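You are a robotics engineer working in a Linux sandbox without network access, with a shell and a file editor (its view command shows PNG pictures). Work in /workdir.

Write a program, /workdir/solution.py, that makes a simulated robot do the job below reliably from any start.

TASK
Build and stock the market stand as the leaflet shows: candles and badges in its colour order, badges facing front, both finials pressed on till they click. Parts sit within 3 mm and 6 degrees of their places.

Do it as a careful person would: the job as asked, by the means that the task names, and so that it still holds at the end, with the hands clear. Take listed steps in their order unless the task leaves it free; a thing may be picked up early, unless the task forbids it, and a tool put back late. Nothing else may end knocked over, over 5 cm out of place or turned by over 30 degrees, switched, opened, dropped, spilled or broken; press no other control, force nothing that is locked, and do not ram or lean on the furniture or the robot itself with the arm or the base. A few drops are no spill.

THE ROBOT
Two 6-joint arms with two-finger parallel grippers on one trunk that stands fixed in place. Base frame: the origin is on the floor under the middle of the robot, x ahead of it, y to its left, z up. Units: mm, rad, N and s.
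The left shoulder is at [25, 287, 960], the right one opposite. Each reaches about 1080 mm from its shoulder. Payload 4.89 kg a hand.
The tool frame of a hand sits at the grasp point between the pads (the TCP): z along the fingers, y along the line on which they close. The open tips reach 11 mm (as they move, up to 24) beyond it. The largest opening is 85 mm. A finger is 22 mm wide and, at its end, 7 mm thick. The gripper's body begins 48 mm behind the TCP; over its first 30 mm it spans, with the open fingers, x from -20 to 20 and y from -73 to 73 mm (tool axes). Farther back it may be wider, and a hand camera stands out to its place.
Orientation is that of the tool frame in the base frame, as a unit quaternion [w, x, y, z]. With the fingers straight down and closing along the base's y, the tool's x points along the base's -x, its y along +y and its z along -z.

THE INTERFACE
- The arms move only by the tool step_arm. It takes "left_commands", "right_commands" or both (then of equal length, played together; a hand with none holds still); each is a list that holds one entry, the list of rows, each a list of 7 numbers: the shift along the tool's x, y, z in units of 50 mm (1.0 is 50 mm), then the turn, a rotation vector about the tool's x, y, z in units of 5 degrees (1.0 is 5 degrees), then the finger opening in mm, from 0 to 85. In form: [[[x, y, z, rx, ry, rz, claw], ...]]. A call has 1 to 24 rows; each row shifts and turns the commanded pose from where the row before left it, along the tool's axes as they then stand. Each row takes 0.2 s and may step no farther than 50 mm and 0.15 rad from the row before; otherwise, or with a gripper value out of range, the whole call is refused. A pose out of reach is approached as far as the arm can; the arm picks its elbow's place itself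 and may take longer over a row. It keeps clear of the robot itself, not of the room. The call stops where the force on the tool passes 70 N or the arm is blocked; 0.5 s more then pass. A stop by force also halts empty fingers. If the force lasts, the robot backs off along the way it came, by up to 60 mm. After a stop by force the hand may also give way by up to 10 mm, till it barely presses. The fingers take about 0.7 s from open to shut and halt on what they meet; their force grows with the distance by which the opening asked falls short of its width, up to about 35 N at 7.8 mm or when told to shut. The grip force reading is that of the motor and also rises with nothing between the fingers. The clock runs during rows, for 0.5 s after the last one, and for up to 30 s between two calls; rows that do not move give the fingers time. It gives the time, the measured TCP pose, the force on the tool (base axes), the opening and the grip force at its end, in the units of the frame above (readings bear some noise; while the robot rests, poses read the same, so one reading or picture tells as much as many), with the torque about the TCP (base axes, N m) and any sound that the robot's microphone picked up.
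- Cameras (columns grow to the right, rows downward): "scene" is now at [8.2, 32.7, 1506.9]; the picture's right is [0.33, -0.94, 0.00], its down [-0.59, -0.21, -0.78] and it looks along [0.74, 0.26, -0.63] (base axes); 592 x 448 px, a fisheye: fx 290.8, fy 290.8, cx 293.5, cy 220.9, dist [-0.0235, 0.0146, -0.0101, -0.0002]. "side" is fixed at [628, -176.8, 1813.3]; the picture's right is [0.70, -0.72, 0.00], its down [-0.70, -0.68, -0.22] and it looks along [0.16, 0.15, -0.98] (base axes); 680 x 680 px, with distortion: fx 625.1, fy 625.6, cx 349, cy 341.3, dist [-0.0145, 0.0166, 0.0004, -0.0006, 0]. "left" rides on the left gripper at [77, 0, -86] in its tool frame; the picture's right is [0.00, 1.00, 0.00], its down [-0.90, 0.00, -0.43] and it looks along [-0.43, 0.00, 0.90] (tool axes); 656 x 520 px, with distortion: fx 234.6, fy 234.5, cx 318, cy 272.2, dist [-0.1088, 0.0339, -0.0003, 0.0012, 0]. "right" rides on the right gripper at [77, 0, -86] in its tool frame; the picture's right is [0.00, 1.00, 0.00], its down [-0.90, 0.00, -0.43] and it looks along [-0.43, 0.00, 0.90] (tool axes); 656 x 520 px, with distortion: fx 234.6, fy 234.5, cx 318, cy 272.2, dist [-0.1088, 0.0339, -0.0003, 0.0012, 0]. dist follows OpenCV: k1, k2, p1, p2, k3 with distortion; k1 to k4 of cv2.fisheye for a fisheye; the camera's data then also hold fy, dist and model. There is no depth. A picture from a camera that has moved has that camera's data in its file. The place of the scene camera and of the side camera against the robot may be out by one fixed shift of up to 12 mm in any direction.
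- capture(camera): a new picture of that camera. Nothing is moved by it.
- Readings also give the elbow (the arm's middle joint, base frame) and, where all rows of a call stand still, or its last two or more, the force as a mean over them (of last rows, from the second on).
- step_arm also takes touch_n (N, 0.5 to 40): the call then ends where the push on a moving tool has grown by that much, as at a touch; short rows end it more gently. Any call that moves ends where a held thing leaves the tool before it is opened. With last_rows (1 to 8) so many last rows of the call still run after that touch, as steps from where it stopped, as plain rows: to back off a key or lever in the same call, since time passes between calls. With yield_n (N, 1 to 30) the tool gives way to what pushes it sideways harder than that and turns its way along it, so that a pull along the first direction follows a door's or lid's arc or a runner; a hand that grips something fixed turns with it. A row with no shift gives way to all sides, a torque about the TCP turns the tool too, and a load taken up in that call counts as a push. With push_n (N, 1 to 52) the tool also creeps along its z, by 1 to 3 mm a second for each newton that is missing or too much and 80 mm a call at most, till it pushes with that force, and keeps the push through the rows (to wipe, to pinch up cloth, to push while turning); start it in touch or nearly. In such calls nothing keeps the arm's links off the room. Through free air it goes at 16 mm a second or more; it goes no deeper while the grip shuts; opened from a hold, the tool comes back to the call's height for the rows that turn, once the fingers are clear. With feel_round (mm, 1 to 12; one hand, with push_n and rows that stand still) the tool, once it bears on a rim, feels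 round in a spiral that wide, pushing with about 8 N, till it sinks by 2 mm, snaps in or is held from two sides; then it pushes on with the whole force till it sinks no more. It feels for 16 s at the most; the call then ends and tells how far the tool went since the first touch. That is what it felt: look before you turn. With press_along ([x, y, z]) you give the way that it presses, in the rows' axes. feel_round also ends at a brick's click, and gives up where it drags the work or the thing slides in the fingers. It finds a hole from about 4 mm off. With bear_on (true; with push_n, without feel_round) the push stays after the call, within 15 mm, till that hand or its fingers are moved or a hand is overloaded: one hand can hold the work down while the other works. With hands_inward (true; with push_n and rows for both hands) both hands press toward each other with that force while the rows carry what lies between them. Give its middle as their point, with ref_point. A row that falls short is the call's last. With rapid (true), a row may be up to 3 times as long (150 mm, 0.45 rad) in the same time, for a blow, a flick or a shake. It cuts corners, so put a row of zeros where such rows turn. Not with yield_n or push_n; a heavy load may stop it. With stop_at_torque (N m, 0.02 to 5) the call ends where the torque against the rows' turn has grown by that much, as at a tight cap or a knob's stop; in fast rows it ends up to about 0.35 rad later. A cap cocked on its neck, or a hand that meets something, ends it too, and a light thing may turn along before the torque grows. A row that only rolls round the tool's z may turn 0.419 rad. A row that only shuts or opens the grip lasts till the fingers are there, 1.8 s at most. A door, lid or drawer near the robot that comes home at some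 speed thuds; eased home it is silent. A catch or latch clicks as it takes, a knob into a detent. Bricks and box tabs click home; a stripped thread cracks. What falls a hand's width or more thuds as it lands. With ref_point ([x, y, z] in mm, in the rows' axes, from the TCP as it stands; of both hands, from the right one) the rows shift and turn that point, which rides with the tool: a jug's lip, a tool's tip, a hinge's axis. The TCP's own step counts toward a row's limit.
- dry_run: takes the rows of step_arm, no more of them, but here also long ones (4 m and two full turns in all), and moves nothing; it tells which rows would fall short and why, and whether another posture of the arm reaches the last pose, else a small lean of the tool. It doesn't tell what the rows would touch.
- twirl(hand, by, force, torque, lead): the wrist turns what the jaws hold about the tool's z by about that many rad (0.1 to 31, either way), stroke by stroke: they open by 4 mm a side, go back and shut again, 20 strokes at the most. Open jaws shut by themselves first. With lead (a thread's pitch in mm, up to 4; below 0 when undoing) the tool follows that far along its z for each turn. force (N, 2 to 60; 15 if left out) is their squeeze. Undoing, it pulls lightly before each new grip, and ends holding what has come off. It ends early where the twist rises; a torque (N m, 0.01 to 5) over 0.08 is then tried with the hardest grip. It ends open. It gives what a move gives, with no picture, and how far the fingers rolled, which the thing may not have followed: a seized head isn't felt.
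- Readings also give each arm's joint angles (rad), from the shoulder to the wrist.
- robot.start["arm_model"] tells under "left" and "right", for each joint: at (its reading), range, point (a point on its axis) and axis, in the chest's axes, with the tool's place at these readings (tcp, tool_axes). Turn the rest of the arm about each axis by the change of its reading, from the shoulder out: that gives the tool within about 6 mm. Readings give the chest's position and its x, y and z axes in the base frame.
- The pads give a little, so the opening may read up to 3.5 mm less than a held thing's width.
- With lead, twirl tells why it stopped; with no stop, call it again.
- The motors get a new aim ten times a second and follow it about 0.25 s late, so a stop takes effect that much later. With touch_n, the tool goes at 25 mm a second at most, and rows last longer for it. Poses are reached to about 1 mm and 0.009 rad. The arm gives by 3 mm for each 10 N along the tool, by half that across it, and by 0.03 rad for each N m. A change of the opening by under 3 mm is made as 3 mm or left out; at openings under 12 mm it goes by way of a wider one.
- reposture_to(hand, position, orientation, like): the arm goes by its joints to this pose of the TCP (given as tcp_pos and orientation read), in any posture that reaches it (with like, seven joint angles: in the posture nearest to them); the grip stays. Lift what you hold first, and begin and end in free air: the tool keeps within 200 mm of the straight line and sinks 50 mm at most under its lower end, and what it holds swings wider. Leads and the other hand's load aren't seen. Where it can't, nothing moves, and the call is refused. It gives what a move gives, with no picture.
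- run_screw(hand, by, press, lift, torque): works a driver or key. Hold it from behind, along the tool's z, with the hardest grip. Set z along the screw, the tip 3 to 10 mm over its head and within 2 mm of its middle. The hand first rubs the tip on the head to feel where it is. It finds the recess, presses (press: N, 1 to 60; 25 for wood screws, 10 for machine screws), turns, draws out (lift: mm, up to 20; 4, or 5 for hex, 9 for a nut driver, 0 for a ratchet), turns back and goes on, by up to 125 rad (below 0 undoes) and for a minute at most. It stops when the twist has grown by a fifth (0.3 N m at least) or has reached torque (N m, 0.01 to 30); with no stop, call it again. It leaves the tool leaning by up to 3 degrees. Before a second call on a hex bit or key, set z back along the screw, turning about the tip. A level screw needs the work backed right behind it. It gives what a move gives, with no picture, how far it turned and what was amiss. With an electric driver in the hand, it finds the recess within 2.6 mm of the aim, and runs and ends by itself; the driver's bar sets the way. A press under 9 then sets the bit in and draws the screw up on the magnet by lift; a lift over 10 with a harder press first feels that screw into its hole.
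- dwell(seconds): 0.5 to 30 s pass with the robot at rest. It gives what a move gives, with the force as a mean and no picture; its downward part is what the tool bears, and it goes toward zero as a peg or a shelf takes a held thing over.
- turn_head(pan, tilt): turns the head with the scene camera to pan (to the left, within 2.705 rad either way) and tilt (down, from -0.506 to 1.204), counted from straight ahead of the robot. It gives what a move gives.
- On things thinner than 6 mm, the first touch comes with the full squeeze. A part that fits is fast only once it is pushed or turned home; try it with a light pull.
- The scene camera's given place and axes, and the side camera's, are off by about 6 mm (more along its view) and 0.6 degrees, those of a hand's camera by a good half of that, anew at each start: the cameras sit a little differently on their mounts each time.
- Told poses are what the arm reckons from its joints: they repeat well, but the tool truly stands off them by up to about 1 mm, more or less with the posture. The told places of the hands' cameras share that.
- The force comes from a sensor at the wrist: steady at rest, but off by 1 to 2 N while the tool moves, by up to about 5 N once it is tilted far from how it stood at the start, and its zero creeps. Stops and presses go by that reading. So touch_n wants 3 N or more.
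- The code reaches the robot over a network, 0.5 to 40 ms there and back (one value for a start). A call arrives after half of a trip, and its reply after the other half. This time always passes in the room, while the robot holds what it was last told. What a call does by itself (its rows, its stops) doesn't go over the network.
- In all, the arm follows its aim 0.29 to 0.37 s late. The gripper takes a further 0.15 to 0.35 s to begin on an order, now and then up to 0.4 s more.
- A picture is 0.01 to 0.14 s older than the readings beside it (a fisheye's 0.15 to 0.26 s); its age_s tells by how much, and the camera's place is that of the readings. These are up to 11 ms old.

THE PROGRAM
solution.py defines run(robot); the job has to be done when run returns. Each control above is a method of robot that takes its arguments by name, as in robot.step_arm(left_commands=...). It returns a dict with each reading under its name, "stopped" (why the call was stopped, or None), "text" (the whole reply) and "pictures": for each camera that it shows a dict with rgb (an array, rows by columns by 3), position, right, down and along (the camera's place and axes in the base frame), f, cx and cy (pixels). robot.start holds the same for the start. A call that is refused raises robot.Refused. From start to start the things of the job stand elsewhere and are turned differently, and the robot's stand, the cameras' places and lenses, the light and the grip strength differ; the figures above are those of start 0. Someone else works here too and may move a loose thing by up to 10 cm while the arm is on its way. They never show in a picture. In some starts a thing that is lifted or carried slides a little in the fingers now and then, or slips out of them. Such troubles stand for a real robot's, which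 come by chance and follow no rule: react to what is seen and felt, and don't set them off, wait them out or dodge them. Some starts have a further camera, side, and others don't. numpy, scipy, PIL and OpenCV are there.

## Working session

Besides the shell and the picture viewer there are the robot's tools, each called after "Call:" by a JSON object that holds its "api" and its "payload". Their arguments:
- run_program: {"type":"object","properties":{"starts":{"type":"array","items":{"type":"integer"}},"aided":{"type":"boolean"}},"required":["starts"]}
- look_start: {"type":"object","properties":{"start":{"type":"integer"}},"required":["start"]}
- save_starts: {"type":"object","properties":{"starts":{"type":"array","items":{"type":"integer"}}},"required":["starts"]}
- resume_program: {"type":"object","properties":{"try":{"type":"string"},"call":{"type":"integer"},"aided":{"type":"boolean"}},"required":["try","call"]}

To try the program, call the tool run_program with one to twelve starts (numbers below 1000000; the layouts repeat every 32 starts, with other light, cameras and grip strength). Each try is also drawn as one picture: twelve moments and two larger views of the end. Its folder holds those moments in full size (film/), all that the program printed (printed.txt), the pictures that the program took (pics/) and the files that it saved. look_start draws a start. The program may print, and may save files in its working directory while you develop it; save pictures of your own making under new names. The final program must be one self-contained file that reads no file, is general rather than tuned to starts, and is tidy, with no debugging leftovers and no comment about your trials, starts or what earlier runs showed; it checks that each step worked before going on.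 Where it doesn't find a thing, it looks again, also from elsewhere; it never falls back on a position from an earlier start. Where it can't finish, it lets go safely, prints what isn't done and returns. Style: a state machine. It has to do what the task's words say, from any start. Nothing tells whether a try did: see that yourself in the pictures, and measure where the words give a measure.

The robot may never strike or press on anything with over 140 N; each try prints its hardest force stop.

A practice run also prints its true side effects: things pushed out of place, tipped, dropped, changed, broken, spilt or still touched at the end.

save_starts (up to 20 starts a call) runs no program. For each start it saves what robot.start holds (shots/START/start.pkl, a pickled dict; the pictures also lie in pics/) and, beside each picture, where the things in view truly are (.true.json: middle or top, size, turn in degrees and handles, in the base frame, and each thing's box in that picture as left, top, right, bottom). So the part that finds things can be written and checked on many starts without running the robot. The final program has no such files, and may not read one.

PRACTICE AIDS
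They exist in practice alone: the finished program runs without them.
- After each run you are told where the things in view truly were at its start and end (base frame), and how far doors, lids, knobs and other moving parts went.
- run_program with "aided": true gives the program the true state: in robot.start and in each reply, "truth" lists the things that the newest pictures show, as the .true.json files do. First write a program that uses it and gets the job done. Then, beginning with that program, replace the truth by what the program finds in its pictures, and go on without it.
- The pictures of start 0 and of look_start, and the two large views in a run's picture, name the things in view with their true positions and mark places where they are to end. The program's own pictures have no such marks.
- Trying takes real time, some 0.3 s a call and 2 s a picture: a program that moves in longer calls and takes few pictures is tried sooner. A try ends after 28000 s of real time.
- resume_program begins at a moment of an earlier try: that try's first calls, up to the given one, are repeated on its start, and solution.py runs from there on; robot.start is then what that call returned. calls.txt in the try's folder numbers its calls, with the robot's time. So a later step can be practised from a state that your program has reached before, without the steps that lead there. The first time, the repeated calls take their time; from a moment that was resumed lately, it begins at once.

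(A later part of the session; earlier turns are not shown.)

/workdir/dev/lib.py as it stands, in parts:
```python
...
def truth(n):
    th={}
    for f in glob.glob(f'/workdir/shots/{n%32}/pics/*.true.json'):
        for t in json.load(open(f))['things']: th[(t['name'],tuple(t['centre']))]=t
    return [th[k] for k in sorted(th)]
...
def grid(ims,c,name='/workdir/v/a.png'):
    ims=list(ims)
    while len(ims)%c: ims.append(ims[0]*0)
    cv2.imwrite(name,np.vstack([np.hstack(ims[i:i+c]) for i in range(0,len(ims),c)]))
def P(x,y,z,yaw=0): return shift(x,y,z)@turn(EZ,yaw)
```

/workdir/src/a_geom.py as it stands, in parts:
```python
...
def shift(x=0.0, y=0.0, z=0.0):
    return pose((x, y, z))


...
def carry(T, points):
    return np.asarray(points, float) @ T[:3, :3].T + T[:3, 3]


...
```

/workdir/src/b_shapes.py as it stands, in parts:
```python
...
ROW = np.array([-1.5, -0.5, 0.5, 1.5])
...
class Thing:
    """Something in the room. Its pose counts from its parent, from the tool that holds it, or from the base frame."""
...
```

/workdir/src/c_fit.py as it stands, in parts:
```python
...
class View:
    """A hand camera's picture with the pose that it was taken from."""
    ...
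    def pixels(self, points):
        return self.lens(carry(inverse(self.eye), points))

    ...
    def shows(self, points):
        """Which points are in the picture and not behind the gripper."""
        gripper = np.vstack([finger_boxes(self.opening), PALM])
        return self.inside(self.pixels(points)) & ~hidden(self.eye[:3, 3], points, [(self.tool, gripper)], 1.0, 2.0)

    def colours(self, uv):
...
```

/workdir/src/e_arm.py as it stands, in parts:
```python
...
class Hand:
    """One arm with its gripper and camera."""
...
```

Call:
{"api": "run_program", "payload": {"starts": [1,5,6,9,12,15,17,21,26,27,28,30]}}

```text
start 1: the program ran to its end; ended at 38 s after 26 calls; force stops 0; side effects: none; picture: runs/007_start1/film.png
truly, at the start (base frame, mm): stall stand base middle [717.0, -5.0, 750.0], turned 88.0 degrees; stepped side middle [888.0, -343.0, 794.0], turned -90.0 degrees; stepped side middle [887.0, -398.0, 794.0], turned -90.0 degrees; badge shelf middle [755.0, 275.0, 762.0], turned 175.0 degrees; candle shelf middle [707.0, 382.0, 762.0], turned -6.0 degrees; badge card middle [695.0, -277.0, 772.0], turned -90.0 degrees; badge card middle [694.0, -393.0, 772.0], turned -90.0 degrees; badge card middle [696.0, -219.0, 772.0], turned -90.0 degrees; badge card middle [695.0, -335.0, 772.0], turned -90.0 degrees; stall candle middle [763.0, -336.0, 786.0], turned -90.0 degrees; stall candle middle [763.0, -220.0, 786.0], turned -90.0 degrees; stall candle middle [762.0, -394.0, 786.0], turned -90.0 degrees; stall candle middle [763.0, -278.0, 786.0], turned -90.0 degrees; sign post middle [933.0, -218.0, 809.0], turned -90.0 degrees; sign post middle [933.0, -278.0, 809.0], turned -90.0 degrees; stall sign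 middle [682.0, 201.0, 771.0], turned -179.0 degrees
truly, at the end (base frame, mm): stall stand base middle [717.0, -5.0, 750.0], turned 88.0 degrees; stepped side middle [888.0, -343.0, 794.0], turned -90.0 degrees; stepped side middle [887.0, -398.0, 794.0], turned -90.0 degrees; badge shelf middle [755.0, 275.0, 762.0], turned 175.0 degrees; candle shelf middle [707.0, 382.0, 762.0], turned -6.0 degrees; badge card middle [695.0, -277.0, 772.0], turned -90.0 degrees; badge card middle [694.0, -393.0, 772.0], turned -90.0 degrees; badge card middle [696.0, -219.0, 772.0], turned -90.0 degrees; badge card middle [695.0, -335.0, 772.0], turned -90.0 degrees; stall candle middle [763.0, -336.0, 786.0], turned -90.0 degrees; stall candle middle [763.0, -220.0, 786.0], turned -90.0 degrees; stall candle middle [762.0, -394.0, 786.0], turned -90.0 degrees; stall candle middle [763.0, -278.0, 786.0], turned -90.0 degrees; sign post middle [933.0, -218.0, 809.0], turned -90.0 degrees; sign post middle [933.0, -278.0, 809.0], turned -90.0 degrees; stall sign middle [682.0, 201.0, 771.0], turned -179.0 degrees

start 5: the program ran to its end; ended at 42 s after 26 calls; force stops 0; side effects: none; picture: runs/007_start5/film.png
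truly, at the start (base frame, mm): stall stand base middle [799.0, -79.0, 750.0], turned -159.0 degrees; stepped side middle [900.0, -402.0, 794.0], turned -94.0 degrees; stepped side middle [897.0, -457.0, 794.0], turned -94.0 degrees; badge shelf middle [805.0, 231.0, 762.0], turned -1.0 degrees; candle shelf middle [806.0, 321.0, 762.0], turned -1.0 degrees; badge card middle [712.0, -326.0, 772.0], turned -94.0 degrees; badge card middle [705.0, -442.0, 772.0], turned -94.0 degrees; badge card middle [716.0, -268.0, 772.0], turned -94.0 degrees; badge card middle [708.0, -384.0, 772.0], turned -94.0 degrees; stall candle middle [776.0, -388.0, 786.0], turned -94.0 degrees; stall candle middle [783.0, -273.0, 786.0], turned -94.0 degrees; stall candle middle [772.0, -446.0, 786.0], turned -94.0 degrees; stall candle middle [780.0, -330.0, 786.0], turned -94.0 degrees; sign post middle [953.0, -281.0, 809.0], turned -94.0 degrees; sign post middle [949.0, -340.0, 809.0], turned -94.0 degrees; stall sign middle [804.0, 156.0, 774.0], turned -1.0 degrees
truly, at the end (base frame, mm): stall stand base middle [799.0, -79.0, 750.0], turned -159.0 degrees; stepped side middle [900.0, -402.0, 794.0], turned -94.0 degrees; stepped side middle [897.0, -457.0, 794.0], turned -94.0 degrees; badge shelf middle [805.0, 231.0, 762.0], turned -1.0 degrees; candle shelf middle [806.0, 321.0, 762.0], turned -1.0 degrees; badge card middle [712.0, -326.0, 772.0], turned -94.0 degrees; badge card middle [705.0, -442.0, 772.0], turned -94.0 degrees; badge card middle [716.0, -268.0, 772.0], turned -94.0 degrees; badge card middle [708.0, -384.0, 772.0], turned -94.0 degrees; stall candle middle [776.0, -388.0, 786.0], turned -94.0 degrees; stall candle middle [783.0, -273.0, 786.0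], turned -94.0 degrees; stall candle middle [772.0, -446.0, 786.0], turned -94.0 degrees; stall candle middle [780.0, -330.0, 786.0], turned -94.0 degrees; sign post middle [953.0, -281.0, 809.0], turned -94.0 degrees; sign post middle [949.0, -340.0, 809.0], turned -94.0 degrees; stall sign middle [804.0, 156.0, 774.0], turned -1.0 degrees

start 6: the program ran to its end; ended at 37 s after 26 calls; force stops 0; side effects: none; picture: runs/007_start6/film.png
truly, at the start (base frame, mm): stall stand base middle [827.0, 195.0, 750.0], turned 0.0 degrees; stepped side middle [950.0, -190.0, 794.0], turned -90.0 degrees; stepped side middle [950.0, -245.0, 794.0], turned -90.0 degrees; badge shelf middle [855.0, 423.0, 762.0], turned 6.0 degrees; candle shelf middle [845.0, 513.0, 762.0], turned 6.0 degrees; badge card middle [757.0, -126.0, 772.0], turned -90.0 degrees; badge card middle [757.0, -242.0, 772.0], turned -90.0 degrees; badge card middle [757.0, -68.0, 772.0], turned -90.0 degrees; badge card middle [757.0, -184.0, 772.0], turned -90.0 degrees; stall candle middle [825.0, -184.0, 786.0], turned -90.0 degrees; stall candle middle [825.0, -68.0, 786.0], turned -90.0 degrees; stall candle middle [825.0, -242.0, 786.0], turned -90.0 degrees; stall candle middle [825.0, -126.0, 786.0], turned -90.0 degrees; sign post middle [995.0, -65.0, 809.0], turned -90.0 degrees; sign post middle [995.0, -125.0, 809.0], turned -90.0 degrees; stall sign middle [838.0, 345.0, 774.0], turned 175.0 degrees
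truly, at the end (base frame, mm): stall stand base middle [827.0, 195.0, 750.0], turned 0.0 degrees; stepped side middle [950.0, -190.0, 794.0], turned -90.0 degrees; stepped side middle [950.0, -245.0, 794.0], turned -90.0 degrees; badge shelf middle [855.0, 423.0, 762.0], turned 6.0 degrees; candle shelf middle [845.0, 513.0, 762.0], turned 6.0 degrees; badge card middle [757.0, -126.0, 772.0], turned -90.0 degrees; badge card middle [757.0, -242.0, 772.0], turned -90.0 degrees; badge card middle [757.0, -68.0, 772.0], turned -90.0 degrees; badge card middle [757.0, -184.0, 772.0], turned -90.0 degrees; stall candle middle [825.0, -184.0, 786.0], turned -90.0 degrees; stall candle middle [825.0, -68.0, 786.0], turned -90.0 degrees; stall candle middle [825.0, -242.0, 786.0], turned -90.0 degrees; stall candle middle [825.0, -126.0, 786.0], turned -90.0 degrees; sign post middle [995.0, -65.0, 809.0], turned -90.0 degrees; sign post middle [995.0, -125.0, 809.0], turned -90.0 degrees; stall sign middle [838.0, 345.0, 774.0], turned 175.0 degrees
left (800, 320, 1000) True None 2.1

start 9: the program ran to its end; ended at 37 s after 26 calls; force stops 0; side effects: none; picture: runs/007_start9/film.png
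truly, at the start (base frame, mm): stall stand base middle [722.0, 107.0, 750.0], turned 170.0 degrees; stepped side middle [889.0, -303.0, 794.0], turned -93.0 degrees; stepped side middle [887.0, -358.0, 794.0], turned -93.0 degrees; badge shelf middle [800.0, 340.0, 762.0], turned 0.0 degrees; candle shelf middle [800.0, 430.0, 762.0], turned 0.0 degrees; badge card middle [700.0, -229.0, 772.0], turned -93.0 degrees; badge card middle [694.0, -345.0, 772.0], turned -93.0 degrees; badge card middle [703.0, -171.0, 772.0], turned -93.0 degrees; badge card middle [697.0, -287.0, 772.0], turned -93.0 degrees; stall candle middle [765.0, -291.0, 786.0], turned -93.0 degrees; stall candle middle [771.0, -175.0, 786.0], turned -93.0 degrees; stall candle middle [762.0, -349.0, 786.0], turned -93.0 degrees; stall candle middle [768.0, -233.0, 786.0], turned -93.0 degrees; sign post middle [941.0, -181.0, 809.0], turned -93.0 degrees; sign post middle [938.0, -241.0, 809.0], turned -93.0 degrees; stall sign middle [793.0, 274.0, 774.0], turned -6.0 degrees
truly, at the end (base frame, mm): stall stand base middle [722.0, 107.0, 750.0], turned 170.0 degrees; stepped side middle [889.0, -303.0, 794.0], turned -93.0 degrees; stepped side middle [887.0, -358.0, 794.0], turned -93.0 degrees; badge shelf middle [800.0, 340.0, 762.0], turned 0.0 degrees; candle shelf middle [800.0, 430.0, 762.0], turned 0.0 degrees; badge card middle [700.0, -229.0, 772.0], turned -93.0 degrees; badge card middle [694.0, -345.0, 772.0], turned -93.0 degrees; badge card middle [703.0, -171.0, 772.0], turned -93.0 degrees; badge card middle [697.0, -287.0, 772.0], turned -93.0 degrees; stall candle middle [765.0, -291.0, 786.0], turned -93.0 degrees; stall candle middle [771.0, -175.0, 786.0], turned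 -93.0 degrees; stall candle middle [762.0, -349.0, 786.0], turned -93.0 degrees; stall candle middle [768.0, -233.0, 786.0], turned -93.0 degrees; sign post middle [941.0, -181.0, 809.0], turned -93.0 degrees; sign post middle [938.0, -241.0, 809.0], turned -93.0 degrees; stall sign middle [793.0, 274.0, 774.0], turned -6.0 degrees
left (800, 320, 1000) True None 2.8
left (900, 320, 980) True None 2.0

start 12: the program ran to its end; ended at 36 s after 26 calls; force stops 0; side effects: none; picture: runs/007_start12/film.png
truly, at the start (base frame, mm): stall stand base middle [771.0, 106.0, 750.0], turned -121.0 degrees; stepped side middle [900.0, -240.0, 794.0], turned -90.0 degrees; stepped side middle [900.0, -295.0, 794.0], turned -90.0 degrees; badge shelf middle [800.0, 390.0, 762.0], turned 0.0 degrees; candle shelf middle [800.0, 480.0, 762.0], turned 0.0 degrees; badge card middle [707.0, -176.0, 772.0], turned -90.0 degrees; badge card middle [707.0, -292.0, 772.0], turned -90.0 degrees; badge card middle [707.0, -118.0, 772.0], turned -90.0 degrees; badge card middle [707.0, -234.0, 772.0], turned -90.0 degrees; stall candle middle [775.0, -234.0, 786.0], turned -90.0 degrees; stall candle middle [775.0, -118.0, 786.0], turned -90.0 degrees; stall candle middle [775.0, -292.0, 786.0], turned -90.0 degrees; stall candle middle [775.0, -176.0, 786.0], turned -90.0 degrees; sign post middle [945.0, -115.0, 809.0], turned -90.0 degrees; sign post middle [945.0, -175.0, 809.0], turned -90.0 degrees; stall sign middle [693.0, 316.0, 773.0], turned 7.0 degrees
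truly, at the end (base frame, mm): stall stand base middle [771.0, 106.0, 750.0], turned -121.0 degrees; stepped side middle [900.0, -240.0, 794.0], turned -90.0 degrees; stepped side middle [900.0, -295.0, 794.0], turned -90.0 degrees; badge shelf middle [800.0, 390.0, 762.0], turned 0.0 degrees; candle shelf middle [800.0, 480.0, 762.0], turned 0.0 degrees; badge card middle [707.0, -176.0, 772.0], turned -90.0 degrees; badge card middle [707.0, -292.0, 772.0], turned -90.0 degrees; badge card middle [707.0, -118.0, 772.0], turned -90.0 degrees; badge card middle [707.0, -234.0, 772.0], turned -90.0 degrees; stall candle middle [775.0, -234.0, 786.0], turned -90.0 degrees; stall candle middle [775.0, -118.0, 786.0], turned -90.0 degrees; stall candle middle [775.0, -292.0, 786.0], turned -90.0 degrees; stall candle middle [775.0, -176.0, 786.0], turned -90.0 degrees; sign post middle [945.0, -115.0, 809.0], turned -90.0 degrees; sign post middle [945.0, -175.0, 809.0], turned -90.0 degrees; stall sign middle [693.0, 316.0, 773.0], turned 7.0 degrees
right (790, 10, 1000) True None 2.0
left (800, 320, 1000) True None 2.8

start 15: the program ran to its end; ended at 38 s after 26 calls; force stops 0; side effects: none; picture: runs/007_start15/film.png
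truly, at the start (base frame, mm): stall stand base middle [856.0, 25.0, 750.0], turned 174.0 degrees; stepped side middle [950.0, -290.0, 794.0], turned -90.0 degrees; stepped side middle [950.0, -345.0, 794.0], turned -90.0 degrees; badge shelf middle [946.0, 308.0, 762.0], turned -6.0 degrees; candle shelf middle [864.0, 421.0, 762.0], turned -9.0 degrees; badge card middle [757.0, -226.0, 772.0], turned -90.0 degrees; badge card middle [757.0, -342.0, 772.0], turned -90.0 degrees; badge card middle [757.0, -168.0, 772.0], turned -90.0 degrees; badge card middle [757.0, -284.0, 772.0], turned -90.0 degrees; stall candle middle [825.0, -284.0, 786.0], turned -90.0 degrees; stall candle middle [825.0, -168.0, 786.0], turned -90.0 degrees; stall candle middle [825.0, -342.0, 786.0], turned -90.0 degrees; stall candle middle [825.0, -226.0, 786.0], turned -90.0 degrees; sign post middle [995.0, -165.0, 809.0], turned -90.0 degrees; sign post middle [995.0, -225.0, 809.0], turned -90.0 degrees; stall sign middle [828.0, 229.0, 768.0], turned -17.0 degrees
truly, at the end (base frame, mm): stall stand base middle [856.0, 25.0, 750.0], turned 174.0 degrees; stepped side middle [950.0, -290.0, 794.0], turned -90.0 degrees; stepped side middle [950.0, -345.0, 794.0], turned -90.0 degrees; badge shelf middle [946.0, 308.0, 762.0], turned -6.0 degrees; candle shelf middle [864.0, 421.0, 762.0], turned -9.0 degrees; badge card middle [757.0, -226.0, 772.0], turned -90.0 degrees; badge card middle [757.0, -342.0, 772.0], turned -90.0 degrees; badge card middle [757.0, -168.0, 772.0], turned -90.0 degrees; badge card middle [757.0, -284.0, 772.0], turned -90.0 degrees; stall candle middle [825.0, -284.0, 786.0], turned -90.0 degrees; stall candle middle [825.0, -168.0, 786.0],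 turned -90.0 degrees; stall candle middle [825.0, -342.0, 786.0], turned -90.0 degrees; stall candle middle [825.0, -226.0, 786.0], turned -90.0 degrees; sign post middle [995.0, -165.0, 809.0], turned -90.0 degrees; sign post middle [995.0, -225.0, 809.0], turned -90.0 degrees; stall sign middle [828.0, 229.0, 768.0], turned -17.0 degrees
left (800, 320, 1000) True None 2.5

start 17: the program ran to its end; ended at 37 s after 26 calls; force stops 0; side effects: none; picture: runs/007_start17/film.png
truly, at the start (base frame, mm): stall stand base middle [772.0, -7.0, 750.0], turned -12.0 degrees; stepped side middle [900.0, -347.0, 794.0], turned -91.0 degrees; stepped side middle [899.0, -402.0, 794.0], turned -91.0 degrees; badge shelf middle [775.0, 255.0, 762.0], turned -24.0 degrees; candle shelf middle [812.0, 337.0, 762.0], turned -24.0 degrees; badge card middle [710.0, -279.0, 772.0], turned -91.0 degrees; badge card middle [707.0, -395.0, 772.0], turned -91.0 degrees; badge card middle [711.0, -221.0, 772.0], turned -91.0 degrees; badge card middle [708.0, -337.0, 772.0], turned -91.0 degrees; stall candle middle [776.0, -338.0, 786.0], turned -91.0 degrees; stall candle middle [779.0, -222.0, 786.0], turned -91.0 degrees; stall candle middle [774.0, -396.0, 786.0], turned -91.0 degrees; stall candle middle [777.0, -280.0, 786.0], turned -91.0 degrees; sign post middle [949.0, -224.0, 809.0], turned -91.0 degrees; sign post middle [947.0, -284.0, 809.0], turned -91.0 degrees; stall sign middle [744.0, 187.0, 774.0], turned -24.0 degrees
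truly, at the end (base frame, mm): stall stand base middle [772.0, -7.0, 750.0], turned -12.0 degrees; stepped side middle [900.0, -347.0, 794.0], turned -91.0 degrees; stepped side middle [899.0, -402.0, 794.0], turned -91.0 degrees; badge shelf middle [775.0, 255.0, 762.0], turned -24.0 degrees; candle shelf middle [812.0, 337.0, 762.0], turned -24.0 degrees; badge card middle [710.0, -279.0, 772.0], turned -91.0 degrees; badge card middle [707.0, -395.0, 772.0], turned -91.0 degrees; badge card middle [711.0, -221.0, 772.0], turned -91.0 degrees; badge card middle [708.0, -337.0, 772.0], turned -91.0 degrees; stall candle middle [776.0, -338.0, 786.0], turned -91.0 degrees; stall candle middle [779.0, -222.0, 786.0], turned -91.0 degrees; stall candle middle [774.0, -396.0, 786.0], turned -91.0 degrees; stall candle middle [777.0, -280.0, 786.0], turned -91.0 degrees; sign post middle [949.0, -224.0, 809.0], turned -91.0 degrees; sign post middle [947.0, -284.0, 809.0], turned -91.0 degrees; stall sign middle [744.0, 187.0, 774.0], turned -24.0 degrees

start 21: the program ran to its end; ended at 37 s after 26 calls; force stops 0; side effects: none; picture: runs/007_start21/film.png
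truly, at the start (base frame, mm): stall stand base middle [771.0, 76.0, 750.0], turned -19.0 degrees; stepped side middle [913.0, -292.0, 794.0], turned -89.0 degrees; stepped side middle [914.0, -347.0, 794.0], turned -89.0 degrees; badge shelf middle [800.0, 340.0, 762.0], turned 0.0 degrees; candle shelf middle [740.0, 435.0, 761.0], turned -6.0 degrees; badge card middle [720.0, -230.0, 772.0], turned -89.0 degrees; badge card middle [722.0, -346.0, 772.0], turned -89.0 degrees; badge card middle [719.0, -172.0, 772.0], turned -89.0 degrees; badge card middle [721.0, -288.0, 772.0], turned -89.0 degrees; stall candle middle [788.0, -287.0, 786.0], turned -89.0 degrees; stall candle middle [787.0, -171.0, 786.0], turned -89.0 degrees; stall candle middle [789.0, -345.0, 786.0], turned -89.0 degrees; stall candle middle [788.0, -229.0, 786.0], turned -89.0 degrees; sign post middle [957.0, -166.0, 809.0], turned -89.0 degrees; sign post middle [957.0, -226.0, 809.0], turned -89.0 degrees; stall sign middle [800.0, 265.0, 774.0], turned 0.0 degrees
truly, at the end (base frame, mm): stall stand base middle [771.0, 76.0, 750.0], turned -19.0 degrees; stepped side middle [913.0, -292.0, 794.0], turned -89.0 degrees; stepped side middle [914.0, -347.0, 794.0], turned -89.0 degrees; badge shelf middle [800.0, 340.0, 762.0], turned 0.0 degrees; candle shelf middle [740.0, 435.0, 761.0], turned -6.0 degrees; badge card middle [720.0, -230.0, 772.0], turned -89.0 degrees; badge card middle [722.0, -346.0, 772.0], turned -89.0 degrees; badge card middle [719.0, -172.0, 772.0], turned -89.0 degrees; badge card middle [721.0, -288.0, 772.0], turned -89.0 degrees; stall candle middle [788.0, -287.0, 786.0], turned -89.0 degrees; stall candle middle [787.0, -171.0, 786.0], turned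 -89.0 degrees; stall candle middle [789.0, -345.0, 786.0], turned -89.0 degrees; stall candle middle [788.0, -229.0, 786.0], turned -89.0 degrees; sign post middle [957.0, -166.0, 809.0], turned -89.0 degrees; sign post middle [957.0, -226.0, 809.0], turned -89.0 degrees; stall sign middle [800.0, 265.0, 774.0], turned 0.0 degrees

start 26: the program ran to its end; ended at 38 s after 26 calls; force stops 0; side effects: none; picture: runs/007_start26/film.png
truly, at the start (base frame, mm): stall stand base middle [891.0, 50.0, 750.0], turned -172.0 degrees; stepped side middle [984.0, -299.0, 794.0], turned -91.0 degrees; stepped side middle [982.0, -354.0, 794.0], turned -91.0 degrees; badge shelf middle [905.0, 337.0, 762.0], turned 3.0 degrees; candle shelf middle [900.0, 427.0, 762.0], turned 3.0 degrees; badge card middle [793.0, -231.0, 772.0], turned -91.0 degrees; badge card middle [790.0, -346.0, 772.0], turned -91.0 degrees; badge card middle [794.0, -173.0, 772.0], turned -91.0 degrees; badge card middle [791.0, -288.0, 772.0], turned -91.0 degrees; stall candle middle [859.0, -290.0, 786.0], turned -91.0 degrees; stall candle middle [862.0, -174.0, 786.0], turned -91.0 degrees; stall candle middle [858.0, -348.0, 786.0], turned -91.0 degrees; stall candle middle [860.0, -232.0, 786.0], turned -91.0 degrees; sign post middle [1032.0, -175.0, 809.0], turned -91.0 degrees; sign post middle [1030.0, -235.0, 809.0], turned -91.0 degrees; stall sign middle [859.0, 233.0, 772.0], turned -174.0 degrees
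truly, at the end (base frame, mm): stall stand base middle [891.0, 50.0, 750.0], turned -172.0 degrees; stepped side middle [984.0, -299.0, 794.0], turned -91.0 degrees; stepped side middle [982.0, -354.0, 794.0], turned -91.0 degrees; badge shelf middle [905.0, 337.0, 762.0], turned 3.0 degrees; candle shelf middle [900.0, 427.0, 762.0], turned 3.0 degrees; badge card middle [793.0, -231.0, 772.0], turned -91.0 degrees; badge card middle [790.0, -346.0, 772.0], turned -91.0 degrees; badge card middle [794.0, -173.0, 772.0], turned -91.0 degrees; badge card middle [791.0, -288.0, 772.0], turned -91.0 degrees; stall candle middle [859.0, -290.0, 786.0], turned -91.0 degrees; stall candle middle [862.0, -174.0, 786.0], turned -91.0 degrees; stall candle middle [858.0, -348.0, 786.0], turned -91.0 degrees; stall candle middle [860.0, -232.0, 786.0], turned -91.0 degrees; sign post middle [1032.0, -175.0, 809.0], turned -91.0 degrees; sign post middle [1030.0, -235.0, 809.0], turned -91.0 degrees; stall sign middle [859.0, 233.0, 772.0], turned -174.0 degrees
left (800, 320, 1000) True None 3.4

start 27: the program ran to its end; ended at 37 s after 26 calls; force stops 0; side effects: none; picture: runs/007_start27/film.png
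truly, at the start (base frame, mm): stall stand base middle [800.0, 54.0, 750.0], turned 172.0 degrees; stepped side middle [908.0, -244.0, 794.0], turned -90.0 degrees; stepped side middle [907.0, -299.0, 794.0], turned -90.0 degrees; badge shelf middle [756.0, 352.0, 762.0], turned 20.0 degrees; candle shelf middle [825.0, 459.0, 762.0], turned -164.0 degrees; badge card middle [715.0, -180.0, 772.0], turned -90.0 degrees; badge card middle [715.0, -296.0, 772.0], turned -90.0 degrees; badge card middle [715.0, -122.0, 772.0], turned -90.0 degrees; badge card middle [715.0, -238.0, 772.0], turned -90.0 degrees; stall candle middle [783.0, -238.0, 786.0], turned -90.0 degrees; stall candle middle [783.0, -122.0, 786.0], turned -90.0 degrees; stall candle middle [782.0, -296.0, 786.0], turned -90.0 degrees; stall candle middle [783.0, -180.0, 786.0], turned -90.0 degrees; sign post middle [953.0, -119.0, 809.0], turned -90.0 degrees; sign post middle [953.0, -179.0, 809.0], turned -90.0 degrees; stall sign middle [781.0, 282.0, 774.0], turned 20.0 degrees
truly, at the end (base frame, mm): stall stand base middle [800.0, 54.0, 750.0], turned 172.0 degrees; stepped side middle [908.0, -244.0, 794.0], turned -90.0 degrees; stepped side middle [907.0, -299.0, 794.0], turned -90.0 degrees; badge shelf middle [756.0, 352.0, 762.0], turned 20.0 degrees; candle shelf middle [825.0, 459.0, 762.0], turned -164.0 degrees; badge card middle [715.0, -180.0, 772.0], turned -90.0 degrees; badge card middle [715.0, -296.0, 772.0], turned -90.0 degrees; badge card middle [715.0, -122.0, 772.0], turned -90.0 degrees; badge card middle [715.0, -238.0, 772.0], turned -90.0 degrees; stall candle middle [783.0, -238.0, 786.0], turned -90.0 degrees; stall candle middle [783.0, -122.0, 786.0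], turned -90.0 degrees; stall candle middle [782.0, -296.0, 786.0], turned -90.0 degrees; stall candle middle [783.0, -180.0, 786.0], turned -90.0 degrees; sign post middle [953.0, -119.0, 809.0], turned -90.0 degrees; sign post middle [953.0, -179.0, 809.0], turned -90.0 degrees; stall sign middle [781.0, 282.0, 774.0], turned 20.0 degrees
left (800, 320, 1000) True None 2.2

start 28: the program ran to its end; ended at 36 s after 26 calls; force stops 0; side effects: none; picture: runs/007_start28/film.png
truly, at the start (base frame, mm): stall stand base middle [873.0, 49.0, 750.0], turned 105.0 degrees; stepped side middle [950.0, -290.0, 794.0], turned -90.0 degrees; stepped side middle [950.0, -345.0, 794.0], turned -90.0 degrees; badge shelf middle [850.0, 340.0, 762.0], turned 0.0 degrees; candle shelf middle [881.0, 420.0, 762.0], turned -178.0 degrees; badge card middle [757.0, -226.0, 772.0], turned -90.0 degrees; badge card middle [757.0, -342.0, 772.0], turned -90.0 degrees; badge card middle [757.0, -168.0, 772.0], turned -90.0 degrees; badge card middle [757.0, -284.0, 772.0], turned -90.0 degrees; stall candle middle [825.0, -284.0, 786.0], turned -90.0 degrees; stall candle middle [825.0, -168.0, 786.0], turned -90.0 degrees; stall candle middle [825.0, -342.0, 786.0], turned -90.0 degrees; stall candle middle [825.0, -226.0, 786.0], turned -90.0 degrees; sign post middle [995.0, -165.0, 809.0], turned -90.0 degrees; sign post middle [995.0, -225.0, 809.0], turned -90.0 degrees; stall sign middle [850.0, 265.0, 774.0], turned 0.0 degrees
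truly, at the end (base frame, mm): stall stand base middle [873.0, 49.0, 750.0], turned 105.0 degrees; stepped side middle [950.0, -290.0, 794.0], turned -90.0 degrees; stepped side middle [950.0, -345.0, 794.0], turned -90.0 degrees; badge shelf middle [850.0, 340.0, 762.0], turned 0.0 degrees; candle shelf middle [881.0, 420.0, 762.0], turned -178.0 degrees; badge card middle [757.0, -226.0, 772.0], turned -90.0 degrees; badge card middle [757.0, -342.0, 772.0], turned -90.0 degrees; badge card middle [757.0, -168.0, 772.0], turned -90.0 degrees; badge card middle [757.0, -284.0, 772.0], turned -90.0 degrees; stall candle middle [825.0, -284.0, 786.0], turned -90.0 degrees; stall candle middle [825.0, -168.0, 786.0], turned -90.0 degrees; stall candle middle [825.0, -342.0, 786.0], turned -90.0 degrees; stall candle middle [825.0, -226.0, 786.0], turned -90.0 degrees; sign post middle [995.0, -165.0, 809.0], turned -90.0 degrees; sign post middle [995.0, -225.0, 809.0], turned -90.0 degrees; stall sign middle [850.0, 265.0, 774.0], turned 0.0 degrees

start 30: the program ran to its end; ended at 38 s after 26 calls; force stops 0; side effects: none; picture: runs/007_start30/film.png
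truly, at the start (base frame, mm): stall stand base middle [797.0, 118.0, 750.0], turned 37.0 degrees; stepped side middle [881.0, -254.0, 794.0], turned -93.0 degrees; stepped side middle [878.0, -308.0, 794.0], turned -93.0 degrees; badge shelf middle [800.0, 390.0, 762.0], turned 0.0 degrees; candle shelf middle [800.0, 480.0, 762.0], turned 0.0 degrees; badge card middle [691.0, -180.0, 772.0], turned -93.0 degrees; badge card middle [686.0, -296.0, 772.0], turned -93.0 degrees; badge card middle [694.0, -123.0, 772.0], turned -93.0 degrees; badge card middle [689.0, -238.0, 772.0], turned -93.0 degrees; stall candle middle [756.0, -242.0, 786.0], turned -93.0 degrees; stall candle middle [762.0, -126.0, 786.0], turned -93.0 degrees; stall candle middle [753.0, -300.0, 786.0], turned -93.0 degrees; stall candle middle [759.0, -184.0, 786.0], turned -93.0 degrees; sign post middle [932.0, -131.0, 809.0], turned -93.0 degrees; sign post middle [929.0, -191.0, 809.0], turned -93.0 degrees; stall sign middle [800.0, 315.0, 774.0], turned 0.0 degrees
truly, at the end (base frame, mm): stall stand base middle [797.0, 118.0, 750.0], turned 37.0 degrees; stepped side middle [881.0, -254.0, 794.0], turned -93.0 degrees; stepped side middle [878.0, -308.0, 794.0], turned -93.0 degrees; badge shelf middle [800.0, 390.0, 762.0], turned 0.0 degrees; candle shelf middle [800.0, 480.0, 762.0], turned 0.0 degrees; badge card middle [691.0, -180.0, 772.0], turned -93.0 degrees; badge card middle [686.0, -296.0, 772.0], turned -93.0 degrees; badge card middle [694.0, -123.0, 772.0], turned -93.0 degrees; badge card middle [689.0, -238.0, 772.0], turned -93.0 degrees; stall candle middle [756.0, -242.0, 786.0], turned -93.0 degrees; stall candle middle [762.0, -126.0, 786.0], turned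 -93.0 degrees; stall candle middle [753.0, -300.0, 786.0], turned -93.0 degrees; stall candle middle [759.0, -184.0, 786.0], turned -93.0 degrees; sign post middle [932.0, -131.0, 809.0], turned -93.0 degrees; sign post middle [929.0, -191.0, 809.0], turned -93.0 degrees; stall sign middle [800.0, 315.0, 774.0], turned 0.0 degrees
```

```bash
ls /workdir/runs
```

```text
002_start1
004_start0
005_start0
006_start0
007_start1
007_start12
007_start15
007_start17
007_start21
007_start26
007_start27
007_start28
007_start30
007_start5
007_start6
007_start9
```

```bash
cd /workdir; cat >> dev/lib.py <<'E'
class R0:
    def __init__(s,st): s.start=st
SURV=[1,5,6,9,12,15,17,21,26,27,28,30]
def survey(n):
    st,sh=pickle.load(open(f'/workdir/runs/007_start{n}/shots.pkl','rb')); r=R0(st)
    H={k:Hand(r,k) for k in('left','right')}
    return H,[View(H[s['cam']],s,s['opening']) for s in sh]
KIND={'stall stand base':('base','wood'),'badge shelf':('badge shelf','teal'),'candle shelf':('candle shelf','pink'),'stall sign':('sign','cream')}
def true_things(n):
    out={}
    for t in truth(n):
        if t['name'] in KIND:
            k,c=KIND[t['name']]; x,y,z=t['centre']; T=P(x,y,z-t['size'][2]/2,t['yaw'])
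            if k=='base': T=T@shift(0,1,0)
            out[k]=Thing(k,c,T); out[k].tilt=t['tilt']
    c=np.array([t['centre'] for t in truth(n) if t['name']=='stall candle']); yaw=[t['yaw'] for t in truth(n) if t['name']=='stall candle'][0]
    out['tray']=Thing('tray','wood',P(*c.mean(0)[:2],740,yaw)@shift(0,55,0))
    return out
E
cat > dev/col.py <<'E'
exec(open('/workdir/dev/lib.py').read())
from collections import defaultdict
S=defaultdict(list)
for n in SURV:
    H,V=survey(n); T=true_things(n); line=''
    for i,v in enumerate(V):
        X,Y=np.meshgrid(np.arange(620,1000,10),np.arange(-500,550,10)); p=np.stack([X,Y,X*0+740],-1).reshape(-1,3).astype(float)
        p=p[v.shows(p)]; c=v.colours(v.pixels(p)); c=c[(c[:,1]>=c[:,0]-6)&(c.min(1)>0.72*c.max(1))]; tab=np.median(c,0)
        if i in(0,2,6,7,9): line+=str(tab.round())
        gain=np.array([160,170,165])/tab
        def add(name,Tw,pts):
            w=carry(Tw,pts); w=w[v.shows(w)]
            if len(w)>2: S[name].append(np.median(v.colours(v.pixels(w)),0)*gain)
        if i in(0,2,3,7,8):
            add('base',T['base'].pose,[(x,y,20) for x in(-90,-30,30,90) for y in(-30,30)])
            add('stripe',T['base'].pose,[(x,-65.5,20) for x in(-90,-30,30,90)]) if 0 else 0
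        if i in(7,8):
            add('pink',T['candle shelf'].pose,[(x,y,12) for x in(-100,-54,0,54,100) for y in(-15,15)])
            add('teal',T['badge shelf'].pose,[(x,y,12) for x in(-100,-54,0,54,100) for y in(-15,15)])
            if T['sign'].tilt==0: add('sign',T['sign'].pose,[(x,0,36) for x in(-80,-54,0,54,80)])
        if i in(0,1):
            add('tray',T['tray'].pose,[(x,y,18) for x in(-60,0,60) for y in(-90,-20)])
            for x,c in zip(ROW*58,('purple','red','yellow','green')): add('c'+c,T['tray'].pose,[(x+a,-55,z) for a in(-2,2) for z in(50,60,70)])
            for x in (-90,-30): add('post',T['tray'].pose,[(x,115,z) for z in(40,50,60,70)])
            for x in (35,90): add('side',T['tray'].pose,[(x,y,z) for y in(80,100) for z in(40,60)])
    print(n,line)
for k,c in S.items():
    h=cv2.cvtColor(np.array(c,np.float32)[None],cv2.COLOR_RGB2HSV)[0]; h[:,0]=(h[:,0]+20)%360-20
    print(k,len(c),'hue',np.percentile(h[:,0],(0,10,50,90,100)).round(),'sat',np.percentile(h[:,1],(0,10,50,90,100)),'val',np.percentile(h[:,2],(0,10,50,90,100)).round())
H,V=survey(15); grid([np.clip(v.rgb[:,:,::-1],0,255).astype(np.uint8)[::1,::1] for v in [V[i] for i in(0,1,2,3,4,6,7,8,9)]],3)
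E
python3 dev/col.py
```

```text
1 [129. 134. 129.][130. 136. 129.][125. 130. 125.][161. 167. 158.][167. 174. 165.]
5 [162. 179. 176.][156. 177. 175.][147. 166. 162.][190. 197. 186.][155. 162. 154.]
6 [171. 177. 168.][170. 176. 166.][171. 178. 170.][159. 164. 153.][166. 172. 159.]
9 [137. 144. 142.][133. 140. 137.][147. 154. 151.][169. 167. 156.][160. 159. 148.]
12 [161. 164. 155.][147. 152. 143.][159. 164. 155.][138. 139. 129.][133. 135. 126.]
15 [173. 179. 172.][168. 176. 168.][155. 161. 154.][159. 165. 159.][160. 167. 160.]
17 [170. 172. 164.][170. 173. 164.][153. 157. 148.][157. 163. 159.][147. 155. 153.]
21 [156. 162. 160.][175. 183. 180.][157. 164. 162.][169. 183. 182.][161. 176. 173.]
26 [169. 173. 163.][168. 174. 164.][142. 147. 138.][168. 175. 167.][166. 174. 167.]
27 [177. 172. 160.][174. 170. 157.][159. 155. 143.][169. 168. 155.][166. 165. 152.]
28 [173. 178. 169.][155. 160. 151.][146. 152. 144.][177. 187. 181.][159. 169. 164.]
30 [151. 150. 140.][142. 142. 132.][141. 141. 130.][150. 158. 149.][133. 141. 132.]
base 58 hue [42. 44. 48. 53. 61.] sat [0.12 0.13 0.17 0.2  0.23] val [214. 227. 238. 255. 267.]
tray 24 hue [40. 42. 44. 47. 48.] sat [0.2  0.21 0.24 0.27 0.28] val [211. 214. 229. 242. 249.]
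cpurple 24 hue [268. 270. 275. 281. 290.] sat [0.4  0.46 0.51 0.55 0.56] val [110. 115. 157. 188. 203.]
cred 24 hue [1. 2. 3. 6. 7.] sat [0.47 0.66 0.71 0.75 0.77] val [155. 173. 207. 221. 234.]
cyellow 24 hue [46. 49. 55. 56. 56.] sat [0.59 0.62 0.68 0.75 0.82] val [186. 208. 235. 251. 258.]
cgreen 23 hue [110. 113. 124. 134. 135.] sat [0.43 0.46 0.51 0.53 0.56] val [114. 139. 170. 187. 203.]
post 41 hue [27. 27. 28. 30. 34.] sat [0.39 0.5  0.68 0.71 0.72] val [163. 173. 191. 203. 217.]
side 44 hue [22. 23. 27. 30. 35.] sat [0.34 0.44 0.51 0.6  0.66] val [ 64.  75.  98. 129. 180.]
pink 24 hue [302. 305. 317. 328. 331.] sat [0.13 0.13 0.15 0.19 0.23] val [214. 230. 241. 262. 268.]
teal 24 hue [178. 180. 181. 183. 183.] sat [0.6  0.61 0.62 0.64 0.64] val [178. 182. 189. 203. 213.]
sign 16 hue [ 42.  51.  73. 104. 209.] sat [0.03 0.04 0.04 0.08 0.08] val [226. 234. 248. 259. 269.]
```

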